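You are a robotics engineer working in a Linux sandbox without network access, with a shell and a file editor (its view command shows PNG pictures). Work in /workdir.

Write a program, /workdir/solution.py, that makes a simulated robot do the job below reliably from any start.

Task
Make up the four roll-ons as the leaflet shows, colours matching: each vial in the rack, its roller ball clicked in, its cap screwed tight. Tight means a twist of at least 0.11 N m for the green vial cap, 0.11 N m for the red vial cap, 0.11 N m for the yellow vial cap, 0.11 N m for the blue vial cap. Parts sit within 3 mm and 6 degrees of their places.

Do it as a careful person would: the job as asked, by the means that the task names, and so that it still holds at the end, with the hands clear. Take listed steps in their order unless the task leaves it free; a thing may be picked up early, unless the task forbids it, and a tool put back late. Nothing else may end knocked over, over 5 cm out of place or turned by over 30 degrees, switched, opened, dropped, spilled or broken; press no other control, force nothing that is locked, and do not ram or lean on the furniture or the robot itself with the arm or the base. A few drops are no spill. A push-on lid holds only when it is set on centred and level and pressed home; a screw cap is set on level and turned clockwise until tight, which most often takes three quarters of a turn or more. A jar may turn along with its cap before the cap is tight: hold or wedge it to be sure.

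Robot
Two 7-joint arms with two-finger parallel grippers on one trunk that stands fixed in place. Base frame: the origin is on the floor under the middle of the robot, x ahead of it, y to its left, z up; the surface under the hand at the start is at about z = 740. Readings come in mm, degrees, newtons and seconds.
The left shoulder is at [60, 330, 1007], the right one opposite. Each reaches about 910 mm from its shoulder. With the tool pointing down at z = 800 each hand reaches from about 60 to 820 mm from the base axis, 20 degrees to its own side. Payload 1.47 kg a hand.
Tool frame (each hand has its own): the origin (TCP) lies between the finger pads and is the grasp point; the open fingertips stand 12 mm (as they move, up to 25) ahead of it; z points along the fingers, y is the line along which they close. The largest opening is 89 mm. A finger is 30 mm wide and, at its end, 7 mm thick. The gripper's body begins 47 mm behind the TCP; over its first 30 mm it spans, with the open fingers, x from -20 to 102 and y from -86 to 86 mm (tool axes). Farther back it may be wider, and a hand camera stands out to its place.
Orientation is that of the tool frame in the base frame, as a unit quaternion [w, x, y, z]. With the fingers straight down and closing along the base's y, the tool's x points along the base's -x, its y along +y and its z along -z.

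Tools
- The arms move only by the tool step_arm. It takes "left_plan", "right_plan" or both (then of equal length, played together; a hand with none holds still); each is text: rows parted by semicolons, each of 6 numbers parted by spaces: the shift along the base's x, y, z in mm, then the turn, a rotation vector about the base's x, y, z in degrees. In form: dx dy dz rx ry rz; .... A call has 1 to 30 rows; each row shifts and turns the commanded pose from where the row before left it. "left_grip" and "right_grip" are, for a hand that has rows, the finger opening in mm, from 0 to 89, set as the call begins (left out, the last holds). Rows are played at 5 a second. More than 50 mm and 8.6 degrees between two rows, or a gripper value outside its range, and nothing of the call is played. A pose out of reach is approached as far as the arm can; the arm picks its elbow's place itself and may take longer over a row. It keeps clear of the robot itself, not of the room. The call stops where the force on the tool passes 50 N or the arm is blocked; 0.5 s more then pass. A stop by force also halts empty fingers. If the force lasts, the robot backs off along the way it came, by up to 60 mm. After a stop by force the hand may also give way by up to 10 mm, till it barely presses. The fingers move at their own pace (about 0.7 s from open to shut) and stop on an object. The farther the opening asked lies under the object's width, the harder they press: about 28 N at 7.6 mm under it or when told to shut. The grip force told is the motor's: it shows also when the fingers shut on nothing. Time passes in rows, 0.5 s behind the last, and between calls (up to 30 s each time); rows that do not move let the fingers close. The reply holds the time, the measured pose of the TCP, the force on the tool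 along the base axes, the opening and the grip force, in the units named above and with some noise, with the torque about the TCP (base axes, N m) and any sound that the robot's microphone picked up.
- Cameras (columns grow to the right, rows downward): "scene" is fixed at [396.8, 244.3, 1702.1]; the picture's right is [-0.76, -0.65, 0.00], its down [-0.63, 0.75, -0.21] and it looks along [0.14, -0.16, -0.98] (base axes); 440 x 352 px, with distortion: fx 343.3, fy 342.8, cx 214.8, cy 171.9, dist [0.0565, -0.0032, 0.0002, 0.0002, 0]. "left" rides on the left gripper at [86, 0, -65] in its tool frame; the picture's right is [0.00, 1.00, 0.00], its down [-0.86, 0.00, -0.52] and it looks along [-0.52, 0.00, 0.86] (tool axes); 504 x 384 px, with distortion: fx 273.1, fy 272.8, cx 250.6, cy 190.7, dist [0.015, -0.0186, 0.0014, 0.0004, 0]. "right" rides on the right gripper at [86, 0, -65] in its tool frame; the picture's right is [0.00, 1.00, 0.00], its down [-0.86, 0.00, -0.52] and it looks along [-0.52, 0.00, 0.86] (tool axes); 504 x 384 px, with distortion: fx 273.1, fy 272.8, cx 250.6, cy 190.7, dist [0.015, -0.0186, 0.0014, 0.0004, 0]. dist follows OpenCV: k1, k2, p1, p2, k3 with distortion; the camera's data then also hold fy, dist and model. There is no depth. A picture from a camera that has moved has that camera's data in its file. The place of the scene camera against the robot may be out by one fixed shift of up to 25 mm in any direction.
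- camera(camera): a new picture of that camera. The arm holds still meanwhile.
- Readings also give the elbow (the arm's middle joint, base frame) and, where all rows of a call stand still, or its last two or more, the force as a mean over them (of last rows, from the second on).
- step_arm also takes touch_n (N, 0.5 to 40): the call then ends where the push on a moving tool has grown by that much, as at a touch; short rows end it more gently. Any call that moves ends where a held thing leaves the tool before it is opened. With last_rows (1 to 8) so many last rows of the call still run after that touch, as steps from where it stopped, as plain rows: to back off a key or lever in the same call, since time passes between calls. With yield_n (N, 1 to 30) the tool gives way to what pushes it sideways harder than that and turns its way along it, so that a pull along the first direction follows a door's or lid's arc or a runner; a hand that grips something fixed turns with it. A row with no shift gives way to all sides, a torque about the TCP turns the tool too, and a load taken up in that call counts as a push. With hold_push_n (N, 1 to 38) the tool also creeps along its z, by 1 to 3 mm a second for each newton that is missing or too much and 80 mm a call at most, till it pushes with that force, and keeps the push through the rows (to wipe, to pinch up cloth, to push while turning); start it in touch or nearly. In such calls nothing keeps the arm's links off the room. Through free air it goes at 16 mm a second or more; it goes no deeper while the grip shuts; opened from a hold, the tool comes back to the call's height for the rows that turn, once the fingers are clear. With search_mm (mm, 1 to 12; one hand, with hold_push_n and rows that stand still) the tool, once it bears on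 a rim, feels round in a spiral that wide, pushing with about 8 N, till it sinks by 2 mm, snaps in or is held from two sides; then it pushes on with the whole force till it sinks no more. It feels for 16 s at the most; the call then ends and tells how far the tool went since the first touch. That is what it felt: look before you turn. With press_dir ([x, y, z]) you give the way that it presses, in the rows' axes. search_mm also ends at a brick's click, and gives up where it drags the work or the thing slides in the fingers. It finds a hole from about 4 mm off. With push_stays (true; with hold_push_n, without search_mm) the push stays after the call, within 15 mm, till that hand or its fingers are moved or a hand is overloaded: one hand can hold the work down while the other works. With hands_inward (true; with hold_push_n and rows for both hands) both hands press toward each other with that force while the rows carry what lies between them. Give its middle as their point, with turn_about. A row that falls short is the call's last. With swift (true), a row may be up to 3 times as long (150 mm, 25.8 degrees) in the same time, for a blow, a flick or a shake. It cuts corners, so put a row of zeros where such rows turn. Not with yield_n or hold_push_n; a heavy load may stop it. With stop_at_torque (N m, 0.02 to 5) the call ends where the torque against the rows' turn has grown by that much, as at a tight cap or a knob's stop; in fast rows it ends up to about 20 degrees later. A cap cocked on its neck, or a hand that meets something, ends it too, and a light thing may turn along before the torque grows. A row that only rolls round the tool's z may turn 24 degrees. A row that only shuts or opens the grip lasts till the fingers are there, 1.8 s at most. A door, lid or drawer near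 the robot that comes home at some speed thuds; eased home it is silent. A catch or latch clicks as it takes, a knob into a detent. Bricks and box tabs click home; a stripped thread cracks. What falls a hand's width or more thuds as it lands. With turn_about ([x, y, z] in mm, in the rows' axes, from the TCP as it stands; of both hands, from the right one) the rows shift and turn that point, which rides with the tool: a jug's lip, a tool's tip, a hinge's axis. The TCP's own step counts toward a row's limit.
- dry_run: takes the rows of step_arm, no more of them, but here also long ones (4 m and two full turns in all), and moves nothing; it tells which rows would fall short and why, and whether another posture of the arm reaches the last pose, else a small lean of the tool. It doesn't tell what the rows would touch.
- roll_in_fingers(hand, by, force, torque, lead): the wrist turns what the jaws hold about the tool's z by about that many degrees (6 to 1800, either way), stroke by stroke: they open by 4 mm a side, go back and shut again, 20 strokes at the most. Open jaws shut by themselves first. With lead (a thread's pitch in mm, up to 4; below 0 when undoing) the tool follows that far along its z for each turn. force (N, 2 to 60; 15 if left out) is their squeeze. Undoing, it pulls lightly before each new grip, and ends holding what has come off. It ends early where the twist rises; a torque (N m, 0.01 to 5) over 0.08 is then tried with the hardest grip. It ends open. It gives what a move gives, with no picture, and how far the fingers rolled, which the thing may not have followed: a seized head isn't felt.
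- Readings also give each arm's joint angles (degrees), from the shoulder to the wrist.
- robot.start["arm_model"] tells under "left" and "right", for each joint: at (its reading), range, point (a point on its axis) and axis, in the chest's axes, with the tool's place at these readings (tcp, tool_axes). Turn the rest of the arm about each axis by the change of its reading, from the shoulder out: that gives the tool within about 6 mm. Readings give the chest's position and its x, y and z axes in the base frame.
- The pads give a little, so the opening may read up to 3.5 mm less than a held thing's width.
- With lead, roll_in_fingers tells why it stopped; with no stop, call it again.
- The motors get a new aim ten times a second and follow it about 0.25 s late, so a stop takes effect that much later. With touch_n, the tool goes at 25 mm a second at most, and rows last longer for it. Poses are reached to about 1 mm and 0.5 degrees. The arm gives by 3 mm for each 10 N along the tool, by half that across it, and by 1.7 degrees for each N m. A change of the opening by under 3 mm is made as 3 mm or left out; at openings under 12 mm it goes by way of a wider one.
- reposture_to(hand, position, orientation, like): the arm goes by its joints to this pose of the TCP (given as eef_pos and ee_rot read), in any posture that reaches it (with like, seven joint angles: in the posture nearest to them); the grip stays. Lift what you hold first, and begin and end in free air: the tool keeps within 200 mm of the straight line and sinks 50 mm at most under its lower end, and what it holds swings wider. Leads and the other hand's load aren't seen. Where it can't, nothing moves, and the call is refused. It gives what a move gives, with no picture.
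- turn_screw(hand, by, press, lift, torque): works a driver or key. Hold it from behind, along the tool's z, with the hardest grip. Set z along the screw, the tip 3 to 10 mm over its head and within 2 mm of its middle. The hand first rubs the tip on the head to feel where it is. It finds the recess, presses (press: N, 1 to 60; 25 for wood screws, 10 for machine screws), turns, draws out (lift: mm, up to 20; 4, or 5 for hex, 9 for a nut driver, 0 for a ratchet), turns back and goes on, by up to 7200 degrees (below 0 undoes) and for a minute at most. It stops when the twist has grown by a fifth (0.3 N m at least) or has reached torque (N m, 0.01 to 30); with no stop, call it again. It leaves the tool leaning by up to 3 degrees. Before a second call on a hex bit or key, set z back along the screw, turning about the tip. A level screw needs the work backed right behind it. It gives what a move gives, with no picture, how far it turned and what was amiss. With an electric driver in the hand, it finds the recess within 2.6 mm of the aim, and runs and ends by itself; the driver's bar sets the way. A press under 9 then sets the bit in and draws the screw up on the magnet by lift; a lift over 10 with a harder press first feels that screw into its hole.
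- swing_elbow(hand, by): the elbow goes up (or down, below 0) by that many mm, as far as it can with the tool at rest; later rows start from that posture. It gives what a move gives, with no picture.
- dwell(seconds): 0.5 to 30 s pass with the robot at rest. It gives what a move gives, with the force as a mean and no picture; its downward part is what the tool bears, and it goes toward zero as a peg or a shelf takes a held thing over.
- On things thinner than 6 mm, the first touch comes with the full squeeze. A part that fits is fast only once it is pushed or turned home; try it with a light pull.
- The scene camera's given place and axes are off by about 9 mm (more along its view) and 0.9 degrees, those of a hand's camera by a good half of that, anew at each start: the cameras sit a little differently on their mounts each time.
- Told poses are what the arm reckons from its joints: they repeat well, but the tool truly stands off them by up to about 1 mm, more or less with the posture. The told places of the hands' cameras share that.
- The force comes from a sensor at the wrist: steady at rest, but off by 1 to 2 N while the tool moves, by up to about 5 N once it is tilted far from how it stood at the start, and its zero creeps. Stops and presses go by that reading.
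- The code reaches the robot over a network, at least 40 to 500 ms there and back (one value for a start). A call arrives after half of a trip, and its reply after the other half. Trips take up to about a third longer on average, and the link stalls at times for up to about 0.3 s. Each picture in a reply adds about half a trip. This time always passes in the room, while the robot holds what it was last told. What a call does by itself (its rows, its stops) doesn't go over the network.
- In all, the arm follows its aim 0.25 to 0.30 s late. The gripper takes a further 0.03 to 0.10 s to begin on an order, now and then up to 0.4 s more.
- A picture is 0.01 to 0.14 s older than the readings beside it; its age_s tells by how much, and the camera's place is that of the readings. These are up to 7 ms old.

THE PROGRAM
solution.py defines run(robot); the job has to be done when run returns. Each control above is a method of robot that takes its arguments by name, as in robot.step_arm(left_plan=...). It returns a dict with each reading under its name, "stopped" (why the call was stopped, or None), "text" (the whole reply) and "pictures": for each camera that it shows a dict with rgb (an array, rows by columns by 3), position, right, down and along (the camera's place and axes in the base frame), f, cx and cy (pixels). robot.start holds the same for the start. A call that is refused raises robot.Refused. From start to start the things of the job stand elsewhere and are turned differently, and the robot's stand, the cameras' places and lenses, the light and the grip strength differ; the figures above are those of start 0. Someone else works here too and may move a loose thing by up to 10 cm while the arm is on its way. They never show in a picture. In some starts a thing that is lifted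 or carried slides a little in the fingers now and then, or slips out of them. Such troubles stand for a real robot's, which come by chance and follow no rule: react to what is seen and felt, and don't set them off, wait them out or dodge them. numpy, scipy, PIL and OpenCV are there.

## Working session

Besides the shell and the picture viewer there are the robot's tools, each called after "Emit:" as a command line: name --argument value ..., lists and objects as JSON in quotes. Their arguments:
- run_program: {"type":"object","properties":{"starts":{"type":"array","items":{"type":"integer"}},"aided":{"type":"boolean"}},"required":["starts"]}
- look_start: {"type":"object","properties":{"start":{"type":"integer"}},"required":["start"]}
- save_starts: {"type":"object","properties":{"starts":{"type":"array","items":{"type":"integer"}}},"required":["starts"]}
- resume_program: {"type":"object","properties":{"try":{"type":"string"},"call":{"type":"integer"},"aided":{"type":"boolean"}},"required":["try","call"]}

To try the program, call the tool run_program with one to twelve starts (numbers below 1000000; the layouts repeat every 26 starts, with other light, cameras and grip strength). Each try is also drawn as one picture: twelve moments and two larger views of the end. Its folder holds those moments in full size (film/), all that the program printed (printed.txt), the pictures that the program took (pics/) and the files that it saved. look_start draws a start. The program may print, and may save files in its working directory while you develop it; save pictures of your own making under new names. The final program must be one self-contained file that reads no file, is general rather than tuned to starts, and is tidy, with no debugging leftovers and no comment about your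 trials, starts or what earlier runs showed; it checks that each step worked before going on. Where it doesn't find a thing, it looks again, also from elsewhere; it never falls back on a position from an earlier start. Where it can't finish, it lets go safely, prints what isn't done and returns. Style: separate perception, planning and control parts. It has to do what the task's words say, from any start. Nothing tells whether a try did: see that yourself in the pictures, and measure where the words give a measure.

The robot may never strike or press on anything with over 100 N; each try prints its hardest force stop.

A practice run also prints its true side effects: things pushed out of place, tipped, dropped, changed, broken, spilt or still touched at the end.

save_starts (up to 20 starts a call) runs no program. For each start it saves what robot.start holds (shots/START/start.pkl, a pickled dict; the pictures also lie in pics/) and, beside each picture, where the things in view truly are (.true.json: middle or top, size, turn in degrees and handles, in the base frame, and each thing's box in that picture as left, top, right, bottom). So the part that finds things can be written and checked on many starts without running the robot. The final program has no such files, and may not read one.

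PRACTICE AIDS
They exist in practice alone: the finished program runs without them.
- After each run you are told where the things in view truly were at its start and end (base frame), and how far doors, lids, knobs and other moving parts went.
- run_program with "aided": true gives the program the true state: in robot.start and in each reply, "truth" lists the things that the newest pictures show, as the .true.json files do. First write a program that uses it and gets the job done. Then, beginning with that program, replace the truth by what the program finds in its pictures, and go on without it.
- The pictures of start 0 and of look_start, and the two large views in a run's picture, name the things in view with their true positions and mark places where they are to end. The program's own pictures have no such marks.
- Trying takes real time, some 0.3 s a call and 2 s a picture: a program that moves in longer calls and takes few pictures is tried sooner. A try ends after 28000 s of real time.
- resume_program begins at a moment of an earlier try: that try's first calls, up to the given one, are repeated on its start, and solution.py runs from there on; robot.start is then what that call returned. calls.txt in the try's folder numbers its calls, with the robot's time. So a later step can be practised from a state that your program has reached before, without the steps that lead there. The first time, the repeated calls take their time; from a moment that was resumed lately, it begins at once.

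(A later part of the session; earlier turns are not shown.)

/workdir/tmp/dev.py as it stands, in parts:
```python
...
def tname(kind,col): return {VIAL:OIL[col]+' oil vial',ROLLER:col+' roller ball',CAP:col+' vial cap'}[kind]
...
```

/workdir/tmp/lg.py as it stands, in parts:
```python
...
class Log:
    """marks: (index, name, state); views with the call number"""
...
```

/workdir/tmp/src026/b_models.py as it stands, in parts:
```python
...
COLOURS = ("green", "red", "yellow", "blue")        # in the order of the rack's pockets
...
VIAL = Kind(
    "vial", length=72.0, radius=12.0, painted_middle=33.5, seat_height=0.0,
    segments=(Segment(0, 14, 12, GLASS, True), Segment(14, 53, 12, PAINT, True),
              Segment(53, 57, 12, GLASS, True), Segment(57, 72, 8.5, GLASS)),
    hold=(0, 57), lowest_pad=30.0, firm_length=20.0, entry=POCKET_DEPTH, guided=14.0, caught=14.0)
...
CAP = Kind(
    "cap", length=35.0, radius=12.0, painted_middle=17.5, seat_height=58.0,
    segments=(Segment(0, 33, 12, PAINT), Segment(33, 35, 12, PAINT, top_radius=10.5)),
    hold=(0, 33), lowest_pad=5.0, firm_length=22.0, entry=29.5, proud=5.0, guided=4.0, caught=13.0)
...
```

Emit:
run_program --starts '[114,115,116,117,118,119,120,121,122,123,124,125]'

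```text
start 114: the program ran to its end; ended at 1257 s after 626 calls; force stops 0; side effects: none; picture: runs/026_start114/film.png
truly, at the start (base frame, mm): vial rack middle [489.0, -111.0, 763.0], turned 172.0 degrees; rosemary oil vial middle [599.0, 201.0, 784.0], turned 79.0 degrees; hibiscus oil vial middle [518.0, 123.0, 784.0], turned -80.0 degrees; argan oil vial middle [520.0, 219.0, 784.0], turned -126.0 degrees; mint oil vial middle [745.0, 139.0, 784.0], turned 109.0 degrees; green roller ball middle [661.0, -144.0, 755.0], turned -134.0 degrees; green vial cap middle [695.0, -215.0, 760.0], turned -103.0 degrees; red roller ball middle [744.0, -137.0, 755.0], turned -161.0 degrees; red vial cap middle [491.0, -289.0, 760.0], turned -37.0 degrees; yellow roller ball middle [706.0, -170.0, 755.0], turned 12.0 degrees; yellow vial cap middle [548.0, -32.0, 760.0], turned -23.0 degrees; blue roller ball middle [660.0, 26.0, 755.0], turned -132.0 degrees; blue vial cap middle [707.0, -306.0, 760.0], turned -83.0 degrees; roll-on kit board middle [620.0, -29.0, 749.0], turned -91.0 degrees
truly, at the end (base frame, mm): vial rack middle [488.0, -111.0, 763.0], turned 170.0 degrees; rosemary oil vial middle [558.0, -134.0, 798.0], turned 78.0 degrees; hibiscus oil vial middle [509.0, -125.0, 795.0], turned 170.0 degrees; argan oil vial middle [460.0, -117.0, 792.0], turned 78.0 degrees; mint oil vial middle [411.0, -108.0, 789.0], turned -102.0 degrees; green vial cap middle [556.0, -134.0, 838.0], turned 86.0 degrees; red vial cap middle [506.0, -125.0, 835.0], turned 105.0 degrees; yellow vial cap middle [457.0, -116.0, 832.0], turned -73.0 degrees; blue roller ball middle [408.0, -108.0, 829.0], turned 118.0 degrees; blue vial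 cap middle [408.0, -108.0, 829.0], turned -64.0 degrees
All four roll-ons are made up.

start 115: the program ran to its end; ended at 1313 s after 617 calls; force stops 0; side effects: none; picture: runs/026_start115/film.png
truly, at the start (base frame, mm): vial rack middle [576.0, -45.0, 765.0], turned -92.0 degrees; rosemary oil vial middle [639.0, 322.0, 776.0], turned -22.0 degrees; hibiscus oil vial middle [514.0, 113.0, 784.0], turned -136.0 degrees; argan oil vial middle [504.0, 186.0, 784.0], turned -129.0 degrees; mint oil vial middle [712.0, -105.0, 784.0], turned 63.0 degrees; green roller ball middle [711.0, -59.0, 755.0], turned -165.0 degrees; green vial cap middle [723.0, -229.0, 760.0], turned 100.0 degrees; red roller ball middle [730.0, -191.0, 755.0], turned 93.0 degrees; red vial cap middle [466.0, -270.0, 756.0], turned -140.0 degrees; yellow roller ball middle [700.0, 135.0, 755.0], turned 116.0 degrees; yellow vial cap middle [555.0, -192.0, 760.0], turned 94.0 degrees; blue roller ball middle [640.0, -29.0, 755.0], turned 106.0 degrees; blue vial cap middle [617.0, -307.0, 760.0], turned 144.0 degrees; roll-on kit board middle [616.0, -47.0, 749.0], turned -92.0 degrees
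truly, at the end (base frame, mm): vial rack middle [577.0, -45.0, 765.0], turned -92.0 degrees; rosemary oil vial middle [590.0, 29.0, 796.0], turned -4.0 degrees; hibiscus oil vial middle [588.0, -21.0, 796.0], turned 176.0 degrees; argan oil vial middle [586.0, -70.0, 796.0], turned 176.0 degrees; mint oil vial middle [585.0, -120.0, 796.0], turned -4.0 degrees; green vial cap middle [590.0, 29.0, 836.0], turned 1.0 degrees; red vial cap middle [588.0, -21.0, 836.0], turned 21.0 degrees; yellow vial cap middle [586.0, -70.0, 836.0], turned 23.0 degrees; blue roller ball middle [585.0, -120.0, 836.0], turned 180.0 degrees; blue vial cap middle [585.0, -120.0, 836.0], turned 46.0 degrees
All four roll-ons are made up.

start 116: the program ran to its end; ended at 1244 s after 649 calls; force stops 0; side effects: none; picture: runs/026_start116/film.png
truly, at the start (base frame, mm): vial rack middle [525.0, 81.0, 765.0], turned -65.0 degrees; rosemary oil vial middle [590.0, 221.0, 784.0], turned -81.0 degrees; hibiscus oil vial middle [495.0, 248.0, 784.0], turned 76.0 degrees; argan oil vial middle [559.0, 291.0, 784.0], turned -68.0 degrees; mint oil vial middle [632.0, 258.0, 784.0], turned -140.0 degrees; green roller ball middle [644.0, -52.0, 755.0], turned 135.0 degrees; green vial cap middle [615.0, -155.0, 760.0], turned -101.0 degrees; red roller ball middle [667.0, 53.0, 755.0], turned -144.0 degrees; red vial cap middle [527.0, -187.0, 760.0], turned 79.0 degrees; yellow roller ball middle [625.0, -98.0, 755.0], turned 75.0 degrees; yellow vial cap middle [503.0, -98.0, 760.0], turned 152.0 degrees; blue roller ball middle [713.0, 173.0, 755.0], turned 177.0 degrees; blue vial cap middle [628.0, -265.0, 752.0], turned -115.0 degrees; roll-on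 kit board middle [616.0, 52.0, 749.0], turned -88.0 degrees
truly, at the end (base frame, mm): vial rack middle [525.0, 81.0, 765.0], turned -65.0 degrees; rosemary oil vial middle [503.0, 153.0, 796.0], turned -68.0 degrees; hibiscus oil vial middle [524.0, 108.0, 796.0], turned 113.0 degrees; argan oil vial middle [545.0, 63.0, 796.0], turned -68.0 degrees; mint oil vial middle [566.0, 17.0, 796.0], turned -68.0 degrees; green vial cap middle [503.0, 153.0, 836.0], turned 29.0 degrees; red vial cap middle [524.0, 108.0, 836.0], turned 4.0 degrees; yellow vial cap middle [545.0, 63.0, 836.0], turned 126.0 degrees; blue vial cap middle [566.0, 17.0, 836.0], turned 56.0 degrees
Setback: the yellow cap does not sit in the fingers as it should.
All four roll-ons are made up.

start 117: the program ran to its end; ended at 1299 s after 613 calls; force stops 0; side effects: none; picture: runs/026_start117/film.png
truly, at the start (base frame, mm): vial rack middle [543.0, -162.0, 764.0], turned 21.0 degrees; rosemary oil vial middle [740.0, 148.0, 784.0], turned -14.0 degrees; hibiscus oil vial middle [554.0, 66.0, 784.0], turned -39.0 degrees; argan oil vial middle [538.0, 170.0, 784.0], turned 176.0 degrees; mint oil vial middle [705.0, 61.0, 784.0], turned 44.0 degrees; green roller ball middle [642.0, 66.0, 755.0], turned -104.0 degrees; green vial cap middle [736.0, -289.0, 760.0], turned 38.0 degrees; red roller ball middle [644.0, -277.0, 755.0], turned 177.0 degrees; red vial cap middle [565.0, -335.0, 765.0], turned -91.0 degrees; yellow roller ball middle [728.0, -10.0, 755.0], turned -107.0 degrees; yellow vial cap middle [557.0, -45.0, 760.0], turned 42.0 degrees; blue roller ball middle [678.0, -14.0, 755.0], turned -110.0 degrees; blue vial cap middle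 [711.0, -365.0, 760.0], turned 134.0 degrees; roll-on kit board middle [620.0, -96.0, 749.0], turned -91.0 degrees
truly, at the end (base frame, mm): vial rack middle [535.0, -159.0, 764.0], turned 23.0 degrees; rosemary oil vial middle [461.0, -180.0, 794.0], turned 111.0 degrees; hibiscus oil vial middle [507.0, -160.0, 794.0], turned 111.0 degrees; argan oil vial middle [553.0, -140.0, 795.0], turned -69.0 degrees; mint oil vial middle [599.0, -120.0, 796.0], turned 111.0 degrees; green vial cap middle [461.0, -180.0, 834.0], turned -42.0 degrees; red vial cap middle [507.0, -160.0, 834.0], turned -71.0 degrees; yellow vial cap middle [552.0, -140.0, 835.0], turned -45.0 degrees; blue roller ball middle [598.0, -120.0, 836.0], turned 136.0 degrees; blue vial cap middle [598.0, -120.0, 836.0], turned -38.0 degrees
Setback: the yellow roller ball is not where it was.
All four roll-ons are made up.

start 118: the program ran to its end; ended at 1147 s after 632 calls; force stops 0; side effects: none; picture: runs/026_start118/film.png
truly, at the start (base frame, mm): vial rack middle [479.0, 105.0, 763.0], turned -84.0 degrees; rosemary oil vial middle [798.0, 215.0, 752.0], turned -173.0 degrees; hibiscus oil vial middle [568.0, 130.0, 784.0], turned -102.0 degrees; argan oil vial middle [568.0, 200.0, 784.0], turned -70.0 degrees; mint oil vial middle [654.0, -65.0, 784.0], turned -66.0 degrees; green roller ball middle [649.0, -190.0, 755.0], turned -141.0 degrees; green vial cap middle [687.0, 83.0, 760.0], turned 158.0 degrees; red roller ball middle [729.0, 133.0, 755.0], turned -90.0 degrees; red vial cap middle [526.0, -265.0, 760.0], turned 121.0 degrees; yellow roller ball middle [668.0, -229.0, 755.0], turned -148.0 degrees; yellow vial cap middle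 [503.0, -166.0, 760.0], turned -177.0 degrees; blue roller ball middle [605.0, 49.0, 755.0], turned -141.0 degrees; blue vial cap middle [688.0, -286.0, 760.0], turned 157.0 degrees; roll-on kit board middle [618.0, -40.0, 749.0], turned -90.0 degrees
truly, at the end (base frame, mm): vial rack middle [478.0, 105.0, 762.0], turned -85.0 degrees; rosemary oil vial middle [477.0, 180.0, 794.0], turned 4.0 degrees; hibiscus oil vial middle [481.0, 130.0, 794.0], turned 93.0 degrees; argan oil vial middle [486.0, 80.0, 795.0], turned -87.0 degrees; mint oil vial middle [490.0, 31.0, 795.0], turned 3.0 degrees; green vial cap middle [471.0, 180.0, 834.0], turned -121.0 degrees; red vial cap middle [476.0, 130.0, 834.0], turned -9.0 degrees; yellow vial cap middle [480.0, 80.0, 834.0], turned 21.0 degrees; blue vial cap middle [484.0, 30.0, 835.0], turned 121.0 degrees
All four roll-ons are made up.

start 119: the program ran to its end; ended at 1531 s after 671 calls; force stops 0; side effects: none; picture: runs/026_start119/film.png
truly, at the start (base frame, mm): vial rack middle [534.0, -74.0, 765.0], turned 114.0 degrees; rosemary oil vial middle [601.0, 156.0, 784.0], turned -151.0 degrees; hibiscus oil vial middle [452.0, 101.0, 776.0], turned -137.0 degrees; argan oil vial middle [505.0, 149.0, 784.0], turned 17.0 degrees; mint oil vial middle [649.0, -129.0, 784.0], turned 95.0 degrees; green roller ball middle [680.0, 95.0, 755.0], turned 163.0 degrees; green vial cap middle [763.0, -298.0, 752.0], turned 1.0 degrees; red roller ball middle [721.0, 68.0, 755.0], turned -129.0 degrees; red vial cap middle [518.0, -349.0, 760.0], turned 77.0 degrees; yellow roller ball middle [609.0, 101.0, 755.0], turned -77.0 degrees; yellow vial cap middle [481.0, -221.0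, 757.0], turned 144.0 degrees; blue roller ball middle [760.0, 80.0, 747.0], turned -96.0 degrees; blue vial cap middle [641.0, -406.0, 752.0], turned -27.0 degrees; roll-on kit board middle [618.0, -90.0, 749.0], turned -90.0 degrees
truly, at the end (base frame, mm): vial rack middle [535.0, -74.0, 765.0], turned 114.0 degrees; rosemary oil vial middle [556.0, -146.0, 796.0], turned 112.0 degrees; hibiscus oil vial middle [536.0, -101.0, 796.0], turned 22.0 degrees; argan oil vial middle [515.0, -55.0, 796.0], turned -158.0 degrees; mint oil vial middle [495.0, -9.0, 796.0], turned 112.0 degrees; green vial cap middle [556.0, -146.0, 836.0], turned -117.0 degrees; red vial cap middle [536.0, -101.0, 836.0], turned 33.0 degrees; yellow vial cap middle [515.0, -55.0, 836.0], turned 34.0 degrees; blue vial cap middle [495.0, -9.0, 836.0], turned -31.0 degrees
All four roll-ons are made up.

start 120: the program ran to its end; ended at 1104 s after 584 calls; force stops 0; side effects: none; picture: runs/026_start120/film.png
truly, at the start (base frame, mm): vial rack middle [520.0, -37.0, 764.0], turned 172.0 degrees; rosemary oil vial middle [650.0, 179.0, 784.0], turned 104.0 degrees; hibiscus oil vial middle [487.0, 83.0, 784.0], turned 31.0 degrees; argan oil vial middle [506.0, 164.0, 784.0], turned 108.0 degrees; mint oil vial middle [656.0, -90.0, 784.0], turned 0.0 degrees; green roller ball middle [679.0, 26.0, 755.0], turned -75.0 degrees; green vial cap middle [723.0, -270.0, 759.0], turned 112.0 degrees; red roller ball middle [650.0, -252.0, 755.0], turned -53.0 degrees; red vial cap middle [494.0, -292.0, 760.0], turned -160.0 degrees; yellow roller ball middle [684.0, -225.0, 755.0], turned -69.0 degrees; yellow vial cap middle [443.0, -228.0,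 752.0], turned 122.0 degrees; blue roller ball middle [637.0, -155.0, 755.0], turned 66.0 degrees; blue vial cap middle [692.0, -343.0, 760.0], turned 133.0 degrees
truly, at the end (base frame, mm): vial rack middle [520.0, -37.0, 764.0], turned 171.0 degrees; rosemary oil vial middle [593.0, -58.0, 796.0], turned -11.0 degrees; hibiscus oil vial middle [543.0, -51.0, 795.0], turned -101.0 degrees; argan oil vial middle [494.0, -43.0, 794.0], turned 169.0 degrees; mint oil vial middle [444.0, -35.0, 793.0], turned 79.0 degrees; green vial cap middle [592.0, -58.0, 836.0], turned 98.0 degrees; red vial cap middle [542.0, -51.0, 835.0], turned 61.0 degrees; yellow vial cap middle [493.0, -43.0, 834.0], turned 74.0 degrees; blue vial cap middle [444.0, -35.0, 833.0], turned -64.0 degrees
All four roll-ons are made up.

start 121: the program ran to its end; ended at 1371 s after 677 calls; force stops 0; side effects: none; picture: runs/026_start121/film.png
truly, at the start (base frame, mm): vial rack middle [538.0, 75.0, 765.0], turned -103.0 degrees; rosemary oil vial middle [599.0, 393.0, 752.0], turned 84.0 degrees; hibiscus oil vial middle [502.0, 269.0, 784.0], turned -120.0 degrees; argan oil vial middle [548.0, 286.0, 784.0], turned -126.0 degrees; mint oil vial middle [679.0, 206.0, 784.0], turned 12.0 degrees; green roller ball middle [723.0, 223.0, 755.0], turned 103.0 degrees; green vial cap middle [725.0, -90.0, 760.0], turned 104.0 degrees; red roller ball middle [737.0, 115.0, 755.0], turned -171.0 degrees; red vial cap middle [561.0, -157.0, 760.0], turned -166.0 degrees; yellow roller ball middle [643.0, 48.0, 755.0], turned 160.0 degrees; yellow vial cap middle [588.0, -108.0, 760.0], turned 98.0 degrees; blue roller ball middle [733.0, 160.0, 755.0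], turned 178.0 degrees; blue vial cap middle [728.0, -170.0, 760.0], turned -139.0 degrees; roll-on kit board middle [618.0, 60.0, 749.0], turned -90.0 degrees
truly, at the end (base frame, mm): vial rack middle [539.0, 75.0, 765.0], turned -103.0 degrees; rosemary oil vial middle [566.0, 146.0, 796.0], turned -106.0 degrees; hibiscus oil vial middle [554.0, 97.0, 796.0], turned -106.0 degrees; argan oil vial middle [543.0, 48.0, 796.0], turned 164.0 degrees; mint oil vial middle [531.0, 0.0, 796.0], turned -16.0 degrees; green vial cap middle [566.0, 146.0, 836.0], turned 8.0 degrees; red vial cap middle [554.0, 97.0, 836.0], turned -23.0 degrees; yellow vial cap middle [543.0, 48.0, 836.0], turned 4.0 degrees; blue vial cap middle [531.0, 0.0, 836.0], turned 4.0 degrees
Setback: the blue roller ball slipped out of the fingers.
Setback: the blue roller ball does not sit in the fingers as it should.
Setback: the blue roller ball is not where it was.
All four roll-ons are made up.

start 122: the program ran to its end; ended at 1163 s after 606 calls; force stops 0; side effects: none; picture: runs/026_start122/film.png
truly, at the start (base frame, mm): vial rack middle [622.0, 18.0, 765.0], turned -89.0 degrees; rosemary oil vial middle [637.0, 180.0, 784.0], turned -33.0 degrees; hibiscus oil vial middle [530.0, 224.0, 784.0], turned -131.0 degrees; argan oil vial middle [606.0, 258.0, 784.0], turned -69.0 degrees; mint oil vial middle [778.0, 157.0, 784.0], turned -113.0 degrees; green roller ball middle [774.0, -100.0, 755.0], turned 88.0 degrees; green vial cap middle [708.0, -24.0, 760.0], turned 93.0 degrees; red roller ball middle [747.0, -196.0, 755.0], turned 171.0 degrees; red vial cap middle [555.0, -189.0, 760.0], turned 46.0 degrees; yellow roller ball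 middle [664.0, -151.0, 755.0], turned -117.0 degrees; yellow vial cap middle [508.0, -153.0, 752.0], turned 50.0 degrees; blue roller ball middle [765.0, -39.0, 755.0], turned -152.0 degrees; blue vial cap middle [636.0, -249.0, 760.0], turned 105.0 degrees; teal t-shirt middle [809.0, -539.0, 775.0], its own corners (two of the hem, then the upper outer ends) [[749.0, -563.0, 741.0], [800.0, -516.0, 741.0], [915.0, -550.0, 741.0], [834.0, -578.0, 741.0]], the middle of its top edge [825.0, -560.0, 817.0], 17% lying open; roll-on kit board middle [662.0, 19.0, 749.0], turned -89.0 degrees
truly, at the end (base frame, mm): vial rack middle [622.0, 18.0, 765.0], turned -89.0 degrees; rosemary oil vial middle [630.0, 93.0, 796.0], turned -90.0 degrees; hibiscus oil vial middle [631.0, 43.0, 796.0], turned 90.0 degrees; argan oil vial middle [633.0, -7.0, 796.0], turned 89.0 degrees; mint oil vial middle [634.0, -57.0, 796.0], turned 179.0 degrees; green vial cap middle [630.0, 93.0, 836.0], turned -36.0 degrees; red vial cap middle [631.0, 43.0, 836.0], turned 11.0 degrees; yellow vial cap middle [633.0, -7.0, 836.0], turned 159.0 degrees; blue roller ball middle [634.0, -57.0, 836.0], turned -148.0 degrees; blue vial cap middle [634.0, -57.0, 836.0], turned 6.0 degrees
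All four roll-ons are made up.

start 123: the program ran to its end; ended at 1184 s after 649 calls; force stops 0; side effects: none; picture: runs/026_start123/film.png
truly, at the start (base frame, mm): vial rack middle [616.0, -22.0, 765.0], turned -91.0 degrees; rosemary oil vial middle [771.0, 197.0, 784.0], turned -2.0 degrees; hibiscus oil vial middle [543.0, 156.0, 784.0], turned 10.0 degrees; argan oil vial middle [543.0, 216.0, 784.0], turned 153.0 degrees; mint oil vial middle [776.0, 140.0, 784.0], turned -53.0 degrees; green roller ball middle [721.0, 167.0, 755.0], turned 150.0 degrees; green vial cap middle [691.0, 19.0, 760.0], turned 160.0 degrees; red roller ball middle [675.0, -230.0, 755.0], turned -116.0 degrees; red vial cap middle [567.0, -230.0, 760.0], turned 116.0 degrees; yellow roller ball middle [676.0, -163.0, 755.0], turned 91.0 degrees; yellow vial cap middle [554.0, -183.0, 760.0], turned 76.0 degrees; blue roller ball middle [781.0, -49.0, 755.0], turned -113.0 degrees; blue vial cap middle [705.0, -374.0, 752.0], turned 28.0 degrees; roll-on kit board middle [656.0, -22.0, 749.0], turned -91.0 degrees
truly, at the end (base frame, mm): vial rack middle [617.0, -22.0, 765.0], turned -91.0 degrees; rosemary oil vial middle [628.0, 53.0, 796.0], turned -3.0 degrees; hibiscus oil vial middle [627.0, 3.0, 796.0], turned -4.0 degrees; argan oil vial middle [626.0, -47.0, 796.0], turned -4.0 degrees; mint oil vial middle [625.0, -97.0, 796.0], turned -94.0 degrees; green vial cap middle [628.0, 53.0, 836.0], turned 132.0 degrees; red vial cap middle [627.0, 3.0, 836.0], turned -8.0 degrees; yellow vial cap middle [626.0, -47.0, 836.0], turned -18.0 degrees; blue vial cap middle [625.0, -97.0, 836.0], turned 82.0 degrees
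All four roll-ons are made up.

start 124: the program ran to its end; ended at 1274 s after 643 calls; force stops 0; side effects: none; picture: runs/026_start124/film.png
truly, at the start (base frame, mm): vial rack middle [578.0, 60.0, 765.0], turned -90.0 degrees; rosemary oil vial middle [796.0, 301.0, 752.0], turned 4.0 degrees; hibiscus oil vial middle [551.0, 240.0, 784.0], turned 1.0 degrees; argan oil vial middle [568.0, 300.0, 784.0], turned -70.0 degrees; mint oil vial middle [672.0, 275.0, 784.0], turned -59.0 degrees; green roller ball middle [626.0, 267.0, 755.0], turned 157.0 degrees; green vial cap middle [651.0, 28.0, 760.0], turned 163.0 degrees; red roller ball middle [732.0, 255.0, 755.0], turned 169.0 degrees; red vial cap middle [498.0, -201.0, 760.0], turned 19.0 degrees; yellow roller ball middle [683.0, -69.0, 755.0], turned 158.0 degrees; yellow vial cap middle [540.0, -113.0, 760.0], turned 116.0 degrees; blue roller ball middle [665.0, -37.0, 755.0], turned -117.0 degrees; blue vial cap middle [653.0, -260.0, 752.0], turned -41.0 degrees; roll-on kit board middle [618.0, 60.0, 749.0], turned -90.0 degrees
truly, at the end (base frame, mm): vial rack middle [579.0, 60.0, 765.0], turned -90.0 degrees; rosemary oil vial middle [589.0, 135.0, 796.0], turned 178.0 degrees; hibiscus oil vial middle [589.0, 85.0, 796.0], turned 178.0 degrees; argan oil vial middle [589.0, 35.0, 796.0], turned -92.0 degrees; mint oil vial middle [589.0, -15.0, 796.0], turned -92.0 degrees; green vial cap middle [589.0, 135.0, 836.0], turned -14.0 degrees; red vial cap middle [589.0, 85.0, 836.0], turned -12.0 degrees; yellow vial cap middle [589.0, 35.0, 836.0], turned 26.0 degrees; blue vial cap middle [589.0, -15.0, 836.0], turned 101.0 degrees
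Setback: the fingers missed the yellow roller ball.
All four roll-ons are made up.

start 125: the program ran to its end; ended at 1135 s after 604 calls; force stops 0; side effects: none; picture: runs/026_start125/film.png
truly, at the start (base frame, mm): vial rack middle [539.0, -73.0, 763.0], turned -127.0 degrees; rosemary oil vial middle [635.0, 241.0, 784.0], turned 21.0 degrees; hibiscus oil vial middle [511.0, 210.0, 776.0], turned -106.0 degrees; argan oil vial middle [520.0, 264.0, 776.0], turned -45.0 degrees; mint oil vial middle [753.0, 147.0, 784.0], turned -86.0 degrees; green roller ball middle [673.0, 208.0, 755.0], turned -47.0 degrees; green vial cap middle [716.0, -105.0, 760.0], turned 47.0 degrees; red roller ball middle [661.0, -87.0, 755.0], turned 140.0 degrees; red vial cap middle [518.0, -234.0, 752.0], turned 94.0 degrees; yellow roller ball middle [757.0, 188.0, 755.0], turned -102.0 degrees; yellow vial cap middle [542.0, 147.0, 759.0], turned 81.0 degrees; blue roller ball middle [685.0, 143.0, 755.0], turned -135.0 degrees; blue vial cap middle [638.0, -318.0, 752.0], turned -16.0 degrees; roll-on kit board middle [665.0, 16.0, 749.0], turned -90.0 degrees
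truly, at the end (base frame, mm): vial rack middle [538.0, -73.0, 763.0], turned -127.0 degrees; rosemary oil vial middle [589.0, -20.0, 798.0], turned -39.0 degrees; hibiscus oil vial middle [559.0, -59.0, 796.0], turned -130.0 degrees; argan oil vial middle [528.0, -99.0, 794.0], turned -40.0 degrees; mint oil vial middle [498.0, -139.0, 791.0], turned 140.0 degrees; green vial cap middle [586.0, -20.0, 838.0], turned -53.0 degrees; red vial cap middle [556.0, -59.0, 836.0], turned -16.0 degrees; yellow vial cap middle [525.0, -99.0, 834.0], turned -12.0 degrees; blue vial cap middle [495.0, -139.0, 831.0], turned 115.0 degrees
All four roll-ons are made up.
```

```bash
cd /workdir; ls runs/026_start114; sed -n '1,3p;400,404p' runs/026_start114/calls.txt | cut -c1-260; cat > tmp/q.py <<'E'
exec(open('/workdir/tmp/lg.py').read())
import re
for run in sorted(glob.glob('runs/024*')+glob.glob('runs/025*')):
    L=Log(run[5:]); T={}; T0={t['name']:t for t in L.st['truth']}
    for n,name,k,r in L.calls:
        for t in r.get('truth',[]): T[t['name']]=t; T0.setdefault(t['name'],t)
    tr=open(run+'/trace.txt').read()
    print(run[9:],'rack tilt',T0['vial rack']['tilt'],T['vial rack']['tilt'],'vials',[T[tname(VIAL,c)]['tilt'] for c in COLOURS],'caps',[T[tname(CAP,c)]['tilt'] for c in COLOURS],'snaps',sum('snap' in str(r.get('heard')) for _,_,_,r in L.calls),re.findall(r'tighten.*True turned (\d+) torque (\S+)',tr))
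E
python3 tmp/q.py | tr -d "'"
```

```text
calls.txt
film
film.png
pics
printed.txt
solution.py
1 2.7 s reposture_to
2 4.5 s reposture_to
3 6.0 s reposture_to
400 702.9 s camera
401 705.6 s step_arm
402 706.8 s reposture_to
403 709.8 s reposture_to
404 711.0 s reposture_to
start64 rack tilt 0 0 vials [0, 0, 0, 0] caps [0, 0, 0, 0] snaps 4 [(518, 0.19), (506, 0.19), (483, 0.20), (500, 0.20)]
start65 rack tilt 1 1 vials [1, 1, 1, 1] caps [1, 1, 1, 1] snaps 4 [(496, 0.16), (496, 0.18), (501, 0.15), (490, 0.17)]
start66 rack tilt 8 8 vials [8, 8, 8, 8] caps [8, 8, 8, 8] snaps 4 [(519, 0.18), (523, 0.18), (512, 0.18), (524, 0.18)]
start67 rack tilt 0 0 vials [0, 0, 0, 0] caps [0, 0, 0, 0] snaps 4 [(508, 0.19), (510, 0.19), (510, 0.17), (519, 0.19)]
start68 rack tilt 1 1 vials [1, 1, 1, 1] caps [1, 1, 1, 1] snaps 4 [(509, 0.22), (524, 0.22), (528, 0.21), (524, 0.22)]
start69 rack tilt 0 0 vials [0, 0, 0, 0] caps [0, 0, 0, 0] snaps 4 [(526, 0.19), (510, 0.19), (532, 0.19), (518, 0.19)]
start70 rack tilt 0 0 vials [0, 0, 0, 0] caps [0, 0, 0, 0] snaps 4 [(487, 0.19), (526, 0.19), (525, 0.19), (518, 0.19)]
start71 rack tilt 0 0 vials [0, 0, 0, 0] caps [0, 0, 0, 0] snaps 4 [(500, 0.21), (514, 0.21), (530, 0.20), (528, 0.21)]
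start72 rack tilt 0 0 vials [0, 0, 0, 0] caps [0, 0, 0, 0] snaps 4 [(509, 0.18), (490, 0.17), (500, 0.17), (515, 0.19)]
start73 rack tilt 4 4 vials [4, 4, 4, 4] caps [4, 4, 4, 4] snaps 4 [(511, 0.19), (526, 0.20), (508, 0.21), (533, 0.20)]
start74 rack tilt 1 1 vials [1, 1, 1, 1] caps [1, 1, 1, 1] snaps 4 [(534, 0.17), (518, 0.18), (519, 0.18)]
start75 rack tilt 1 1 vials [1, 1, 1, 1] caps [1, 1, 1, 1] snaps 4 [(530, 0.17), (517, 0.18), (484, 0.17), (522, 0.28)]
start76 rack tilt 0 0 vials [0, 0, 0, 0] caps [0, 0, 0, 0] snaps 4 [(519, 0.17), (501, 0.16), (530, 0.16), (504, 0.17)]
start77 rack tilt 0 0 vials [0, 0, 0, 0] caps [0, 0, 0, 0] snaps 4 [(510, 0.18), (492, 0.19), (502, 0.17), (515, 0.18)]
start78 rack tilt 1 1 vials [1, 1, 1, 1] caps [1, 1, 1, 1] snaps 4 [(506, 0.19), (522, 0.19), (518, 0.20), (510, 0.14)]
start79 rack tilt 1 1 vials [1, 1, 1, 1] caps [1, 1, 1, 1] snaps 4 [(506, 0.18), (533, 0.19), (522, 0.20), (522, 0.19)]
start80 rack tilt 0 0 vials [0, 0, 0, 0] caps [0, 0, 0, 0] snaps 4 [(528, 0.19), (513, 0.20), (511, 0.17), (508, 0.20)]
start81 rack tilt 0 0 vials [0, 0, 0, 0] caps [0, 0, 0, 0] snaps 4 [(522, 0.19), (530, 0.18), (518, 0.18), (518, 0.19)]
start82 rack tilt 1 1 vials [1, 1, 1, 1] caps [1, 1, 1, 1] snaps 4 [(493, 0.15), (510, 0.14), (510, 0.15), (528, 0.16)]
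start83 rack tilt 0 0 vials [0, 0, 0, 0] caps [0, 0, 0, 0] snaps 4 [(509, 0.19), (509, 0.19), (519, 0.19), (524, 0.18)]
start84 rack tilt 1 1 vials [1, 1, 1, 1] caps [1, 1, 1, 1] snaps 4 [(526, 0.18), (511, 0.19), (510, 0.17), (518, 0.19)]
start85 rack tilt 0 0 vials [0, 0, 0, 0] caps [0, 0, 0, 0] snaps 4 [(506, 0.18), (486, 0.20), (506, 0.17), (522, 0.16)]
start86 rack tilt 1 1 vials [1, 1, 1, 1] caps [1, 1, 1, 1] snaps 4 [(528, 0.19), (516, 0.18), (525, 0.26), (494, 0.19)]
start87 rack tilt 0 0 vials [0, 0, 0, 0] caps [0, 0, 0, 0] snaps 4 [(530, 0.19), (510, 0.19), (514, 0.22), (500, 0.23)]
```

View /workdir/runs/026_start118/film.png

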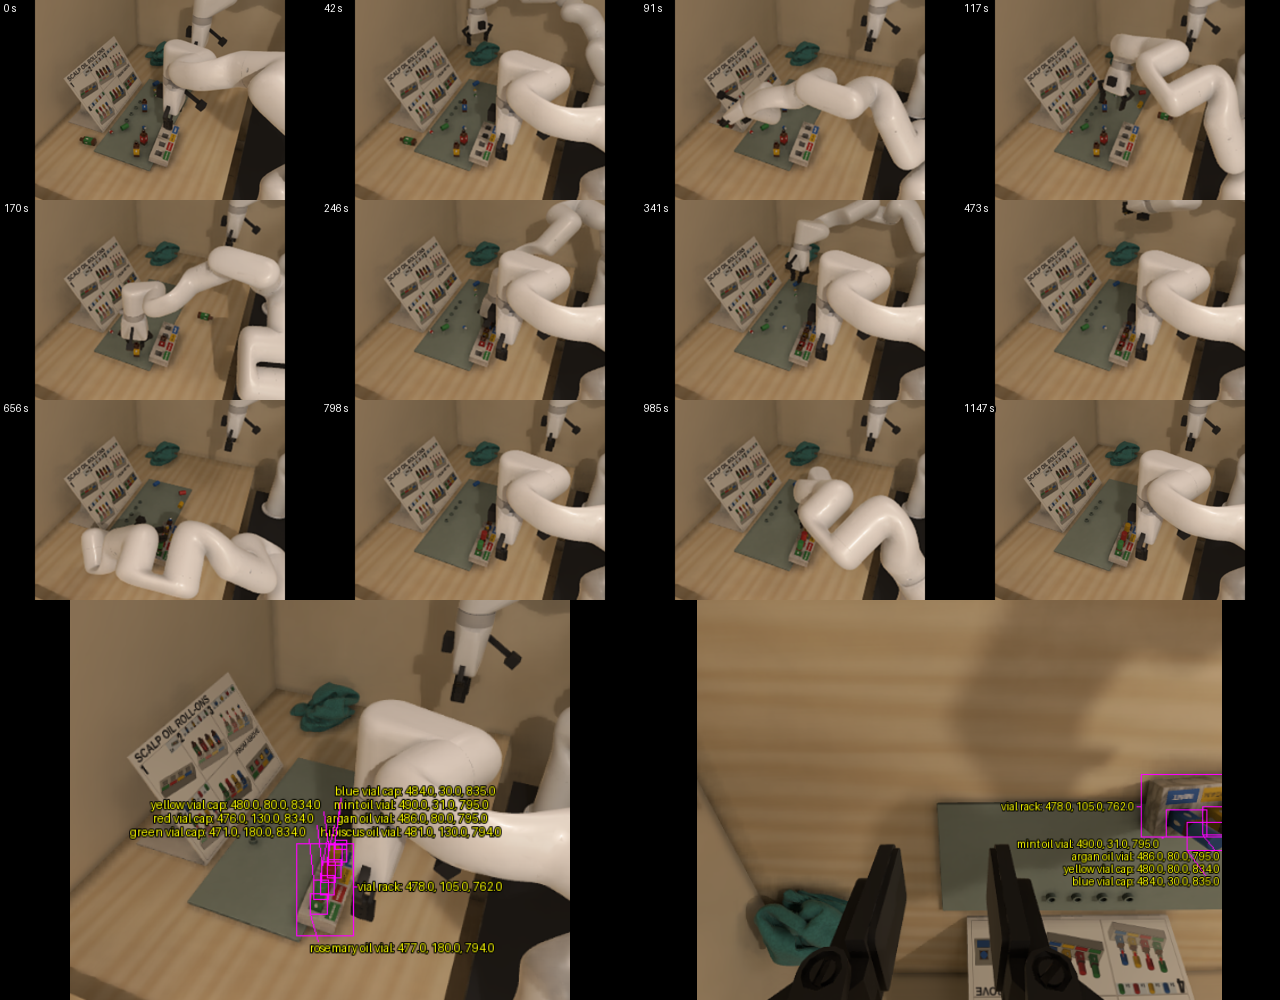

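```bash
cd /workdir && cat src/*.py | wc -l && wc -l solution.py && md5sum solution.py && grep -nE "open\(|pickle|truth|imwrite|np\.save|\.load\(" solution.py | head; python3 -c "import ast;ast.parse(open('solution.py').read());print('ok')"; sed -n 1,60p solution.py
```

```text
2396
2396 solution.py
b2a389cfd15bf1ba4308e1a933e8311a  solution.py
ok
"""Makes up the four roll-ons: vials into the rack, roller balls clicked in, caps screwed tight.

Lengths are in mm, angles in degrees, forces in N. A pose is a 4 x 4 matrix, in the robot's base
frame unless its name says otherwise. A part's frame has its origin in the middle of its lower end
(as it stands in the finished roll-on) and its z along its axis.
"""
import contextlib
import functools
import itertools
from dataclasses import dataclass, replace

import cv2
import numpy as np
from scipy.ndimage import map_coordinates
from scipy.optimize import minimize
from scipy.spatial.transform import Rotation


# ======================================================================================
# Geometry
# ======================================================================================

X, Y, Z = np.eye(3)


def unit(v):
    v = np.asarray(v, float)
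    return v / np.maximum(np.linalg.norm(v, axis=-1, keepdims=True), 1e-12)


def pose_of(axes=None, origin=(0, 0, 0)):
    pose = np.eye(4)
    if axes is not None:
        pose[:3, :3] = axes
    pose[:3, 3] = origin
    return pose


def shift(vector):
    return pose_of(origin=vector)


def turn(rotation_vector, about=(0, 0, 0)):
    axes = cv2.Rodrigues(np.radians(np.asarray(rotation_vector, float)))[0]
    return pose_of(axes, about - axes @ about)


def twist(values):
    """Pose from a shift and a rotation vector, six numbers in all."""
    return shift(values[:3]) @ turn(values[3:6])


def inverse(pose):
    return pose_of(pose[:3, :3].T, -pose[:3, :3].T @ pose[:3, 3])


def apply(pose, points):
    return np.asarray(points, float) @ pose[:3, :3].T + pose[:3, 3]
```

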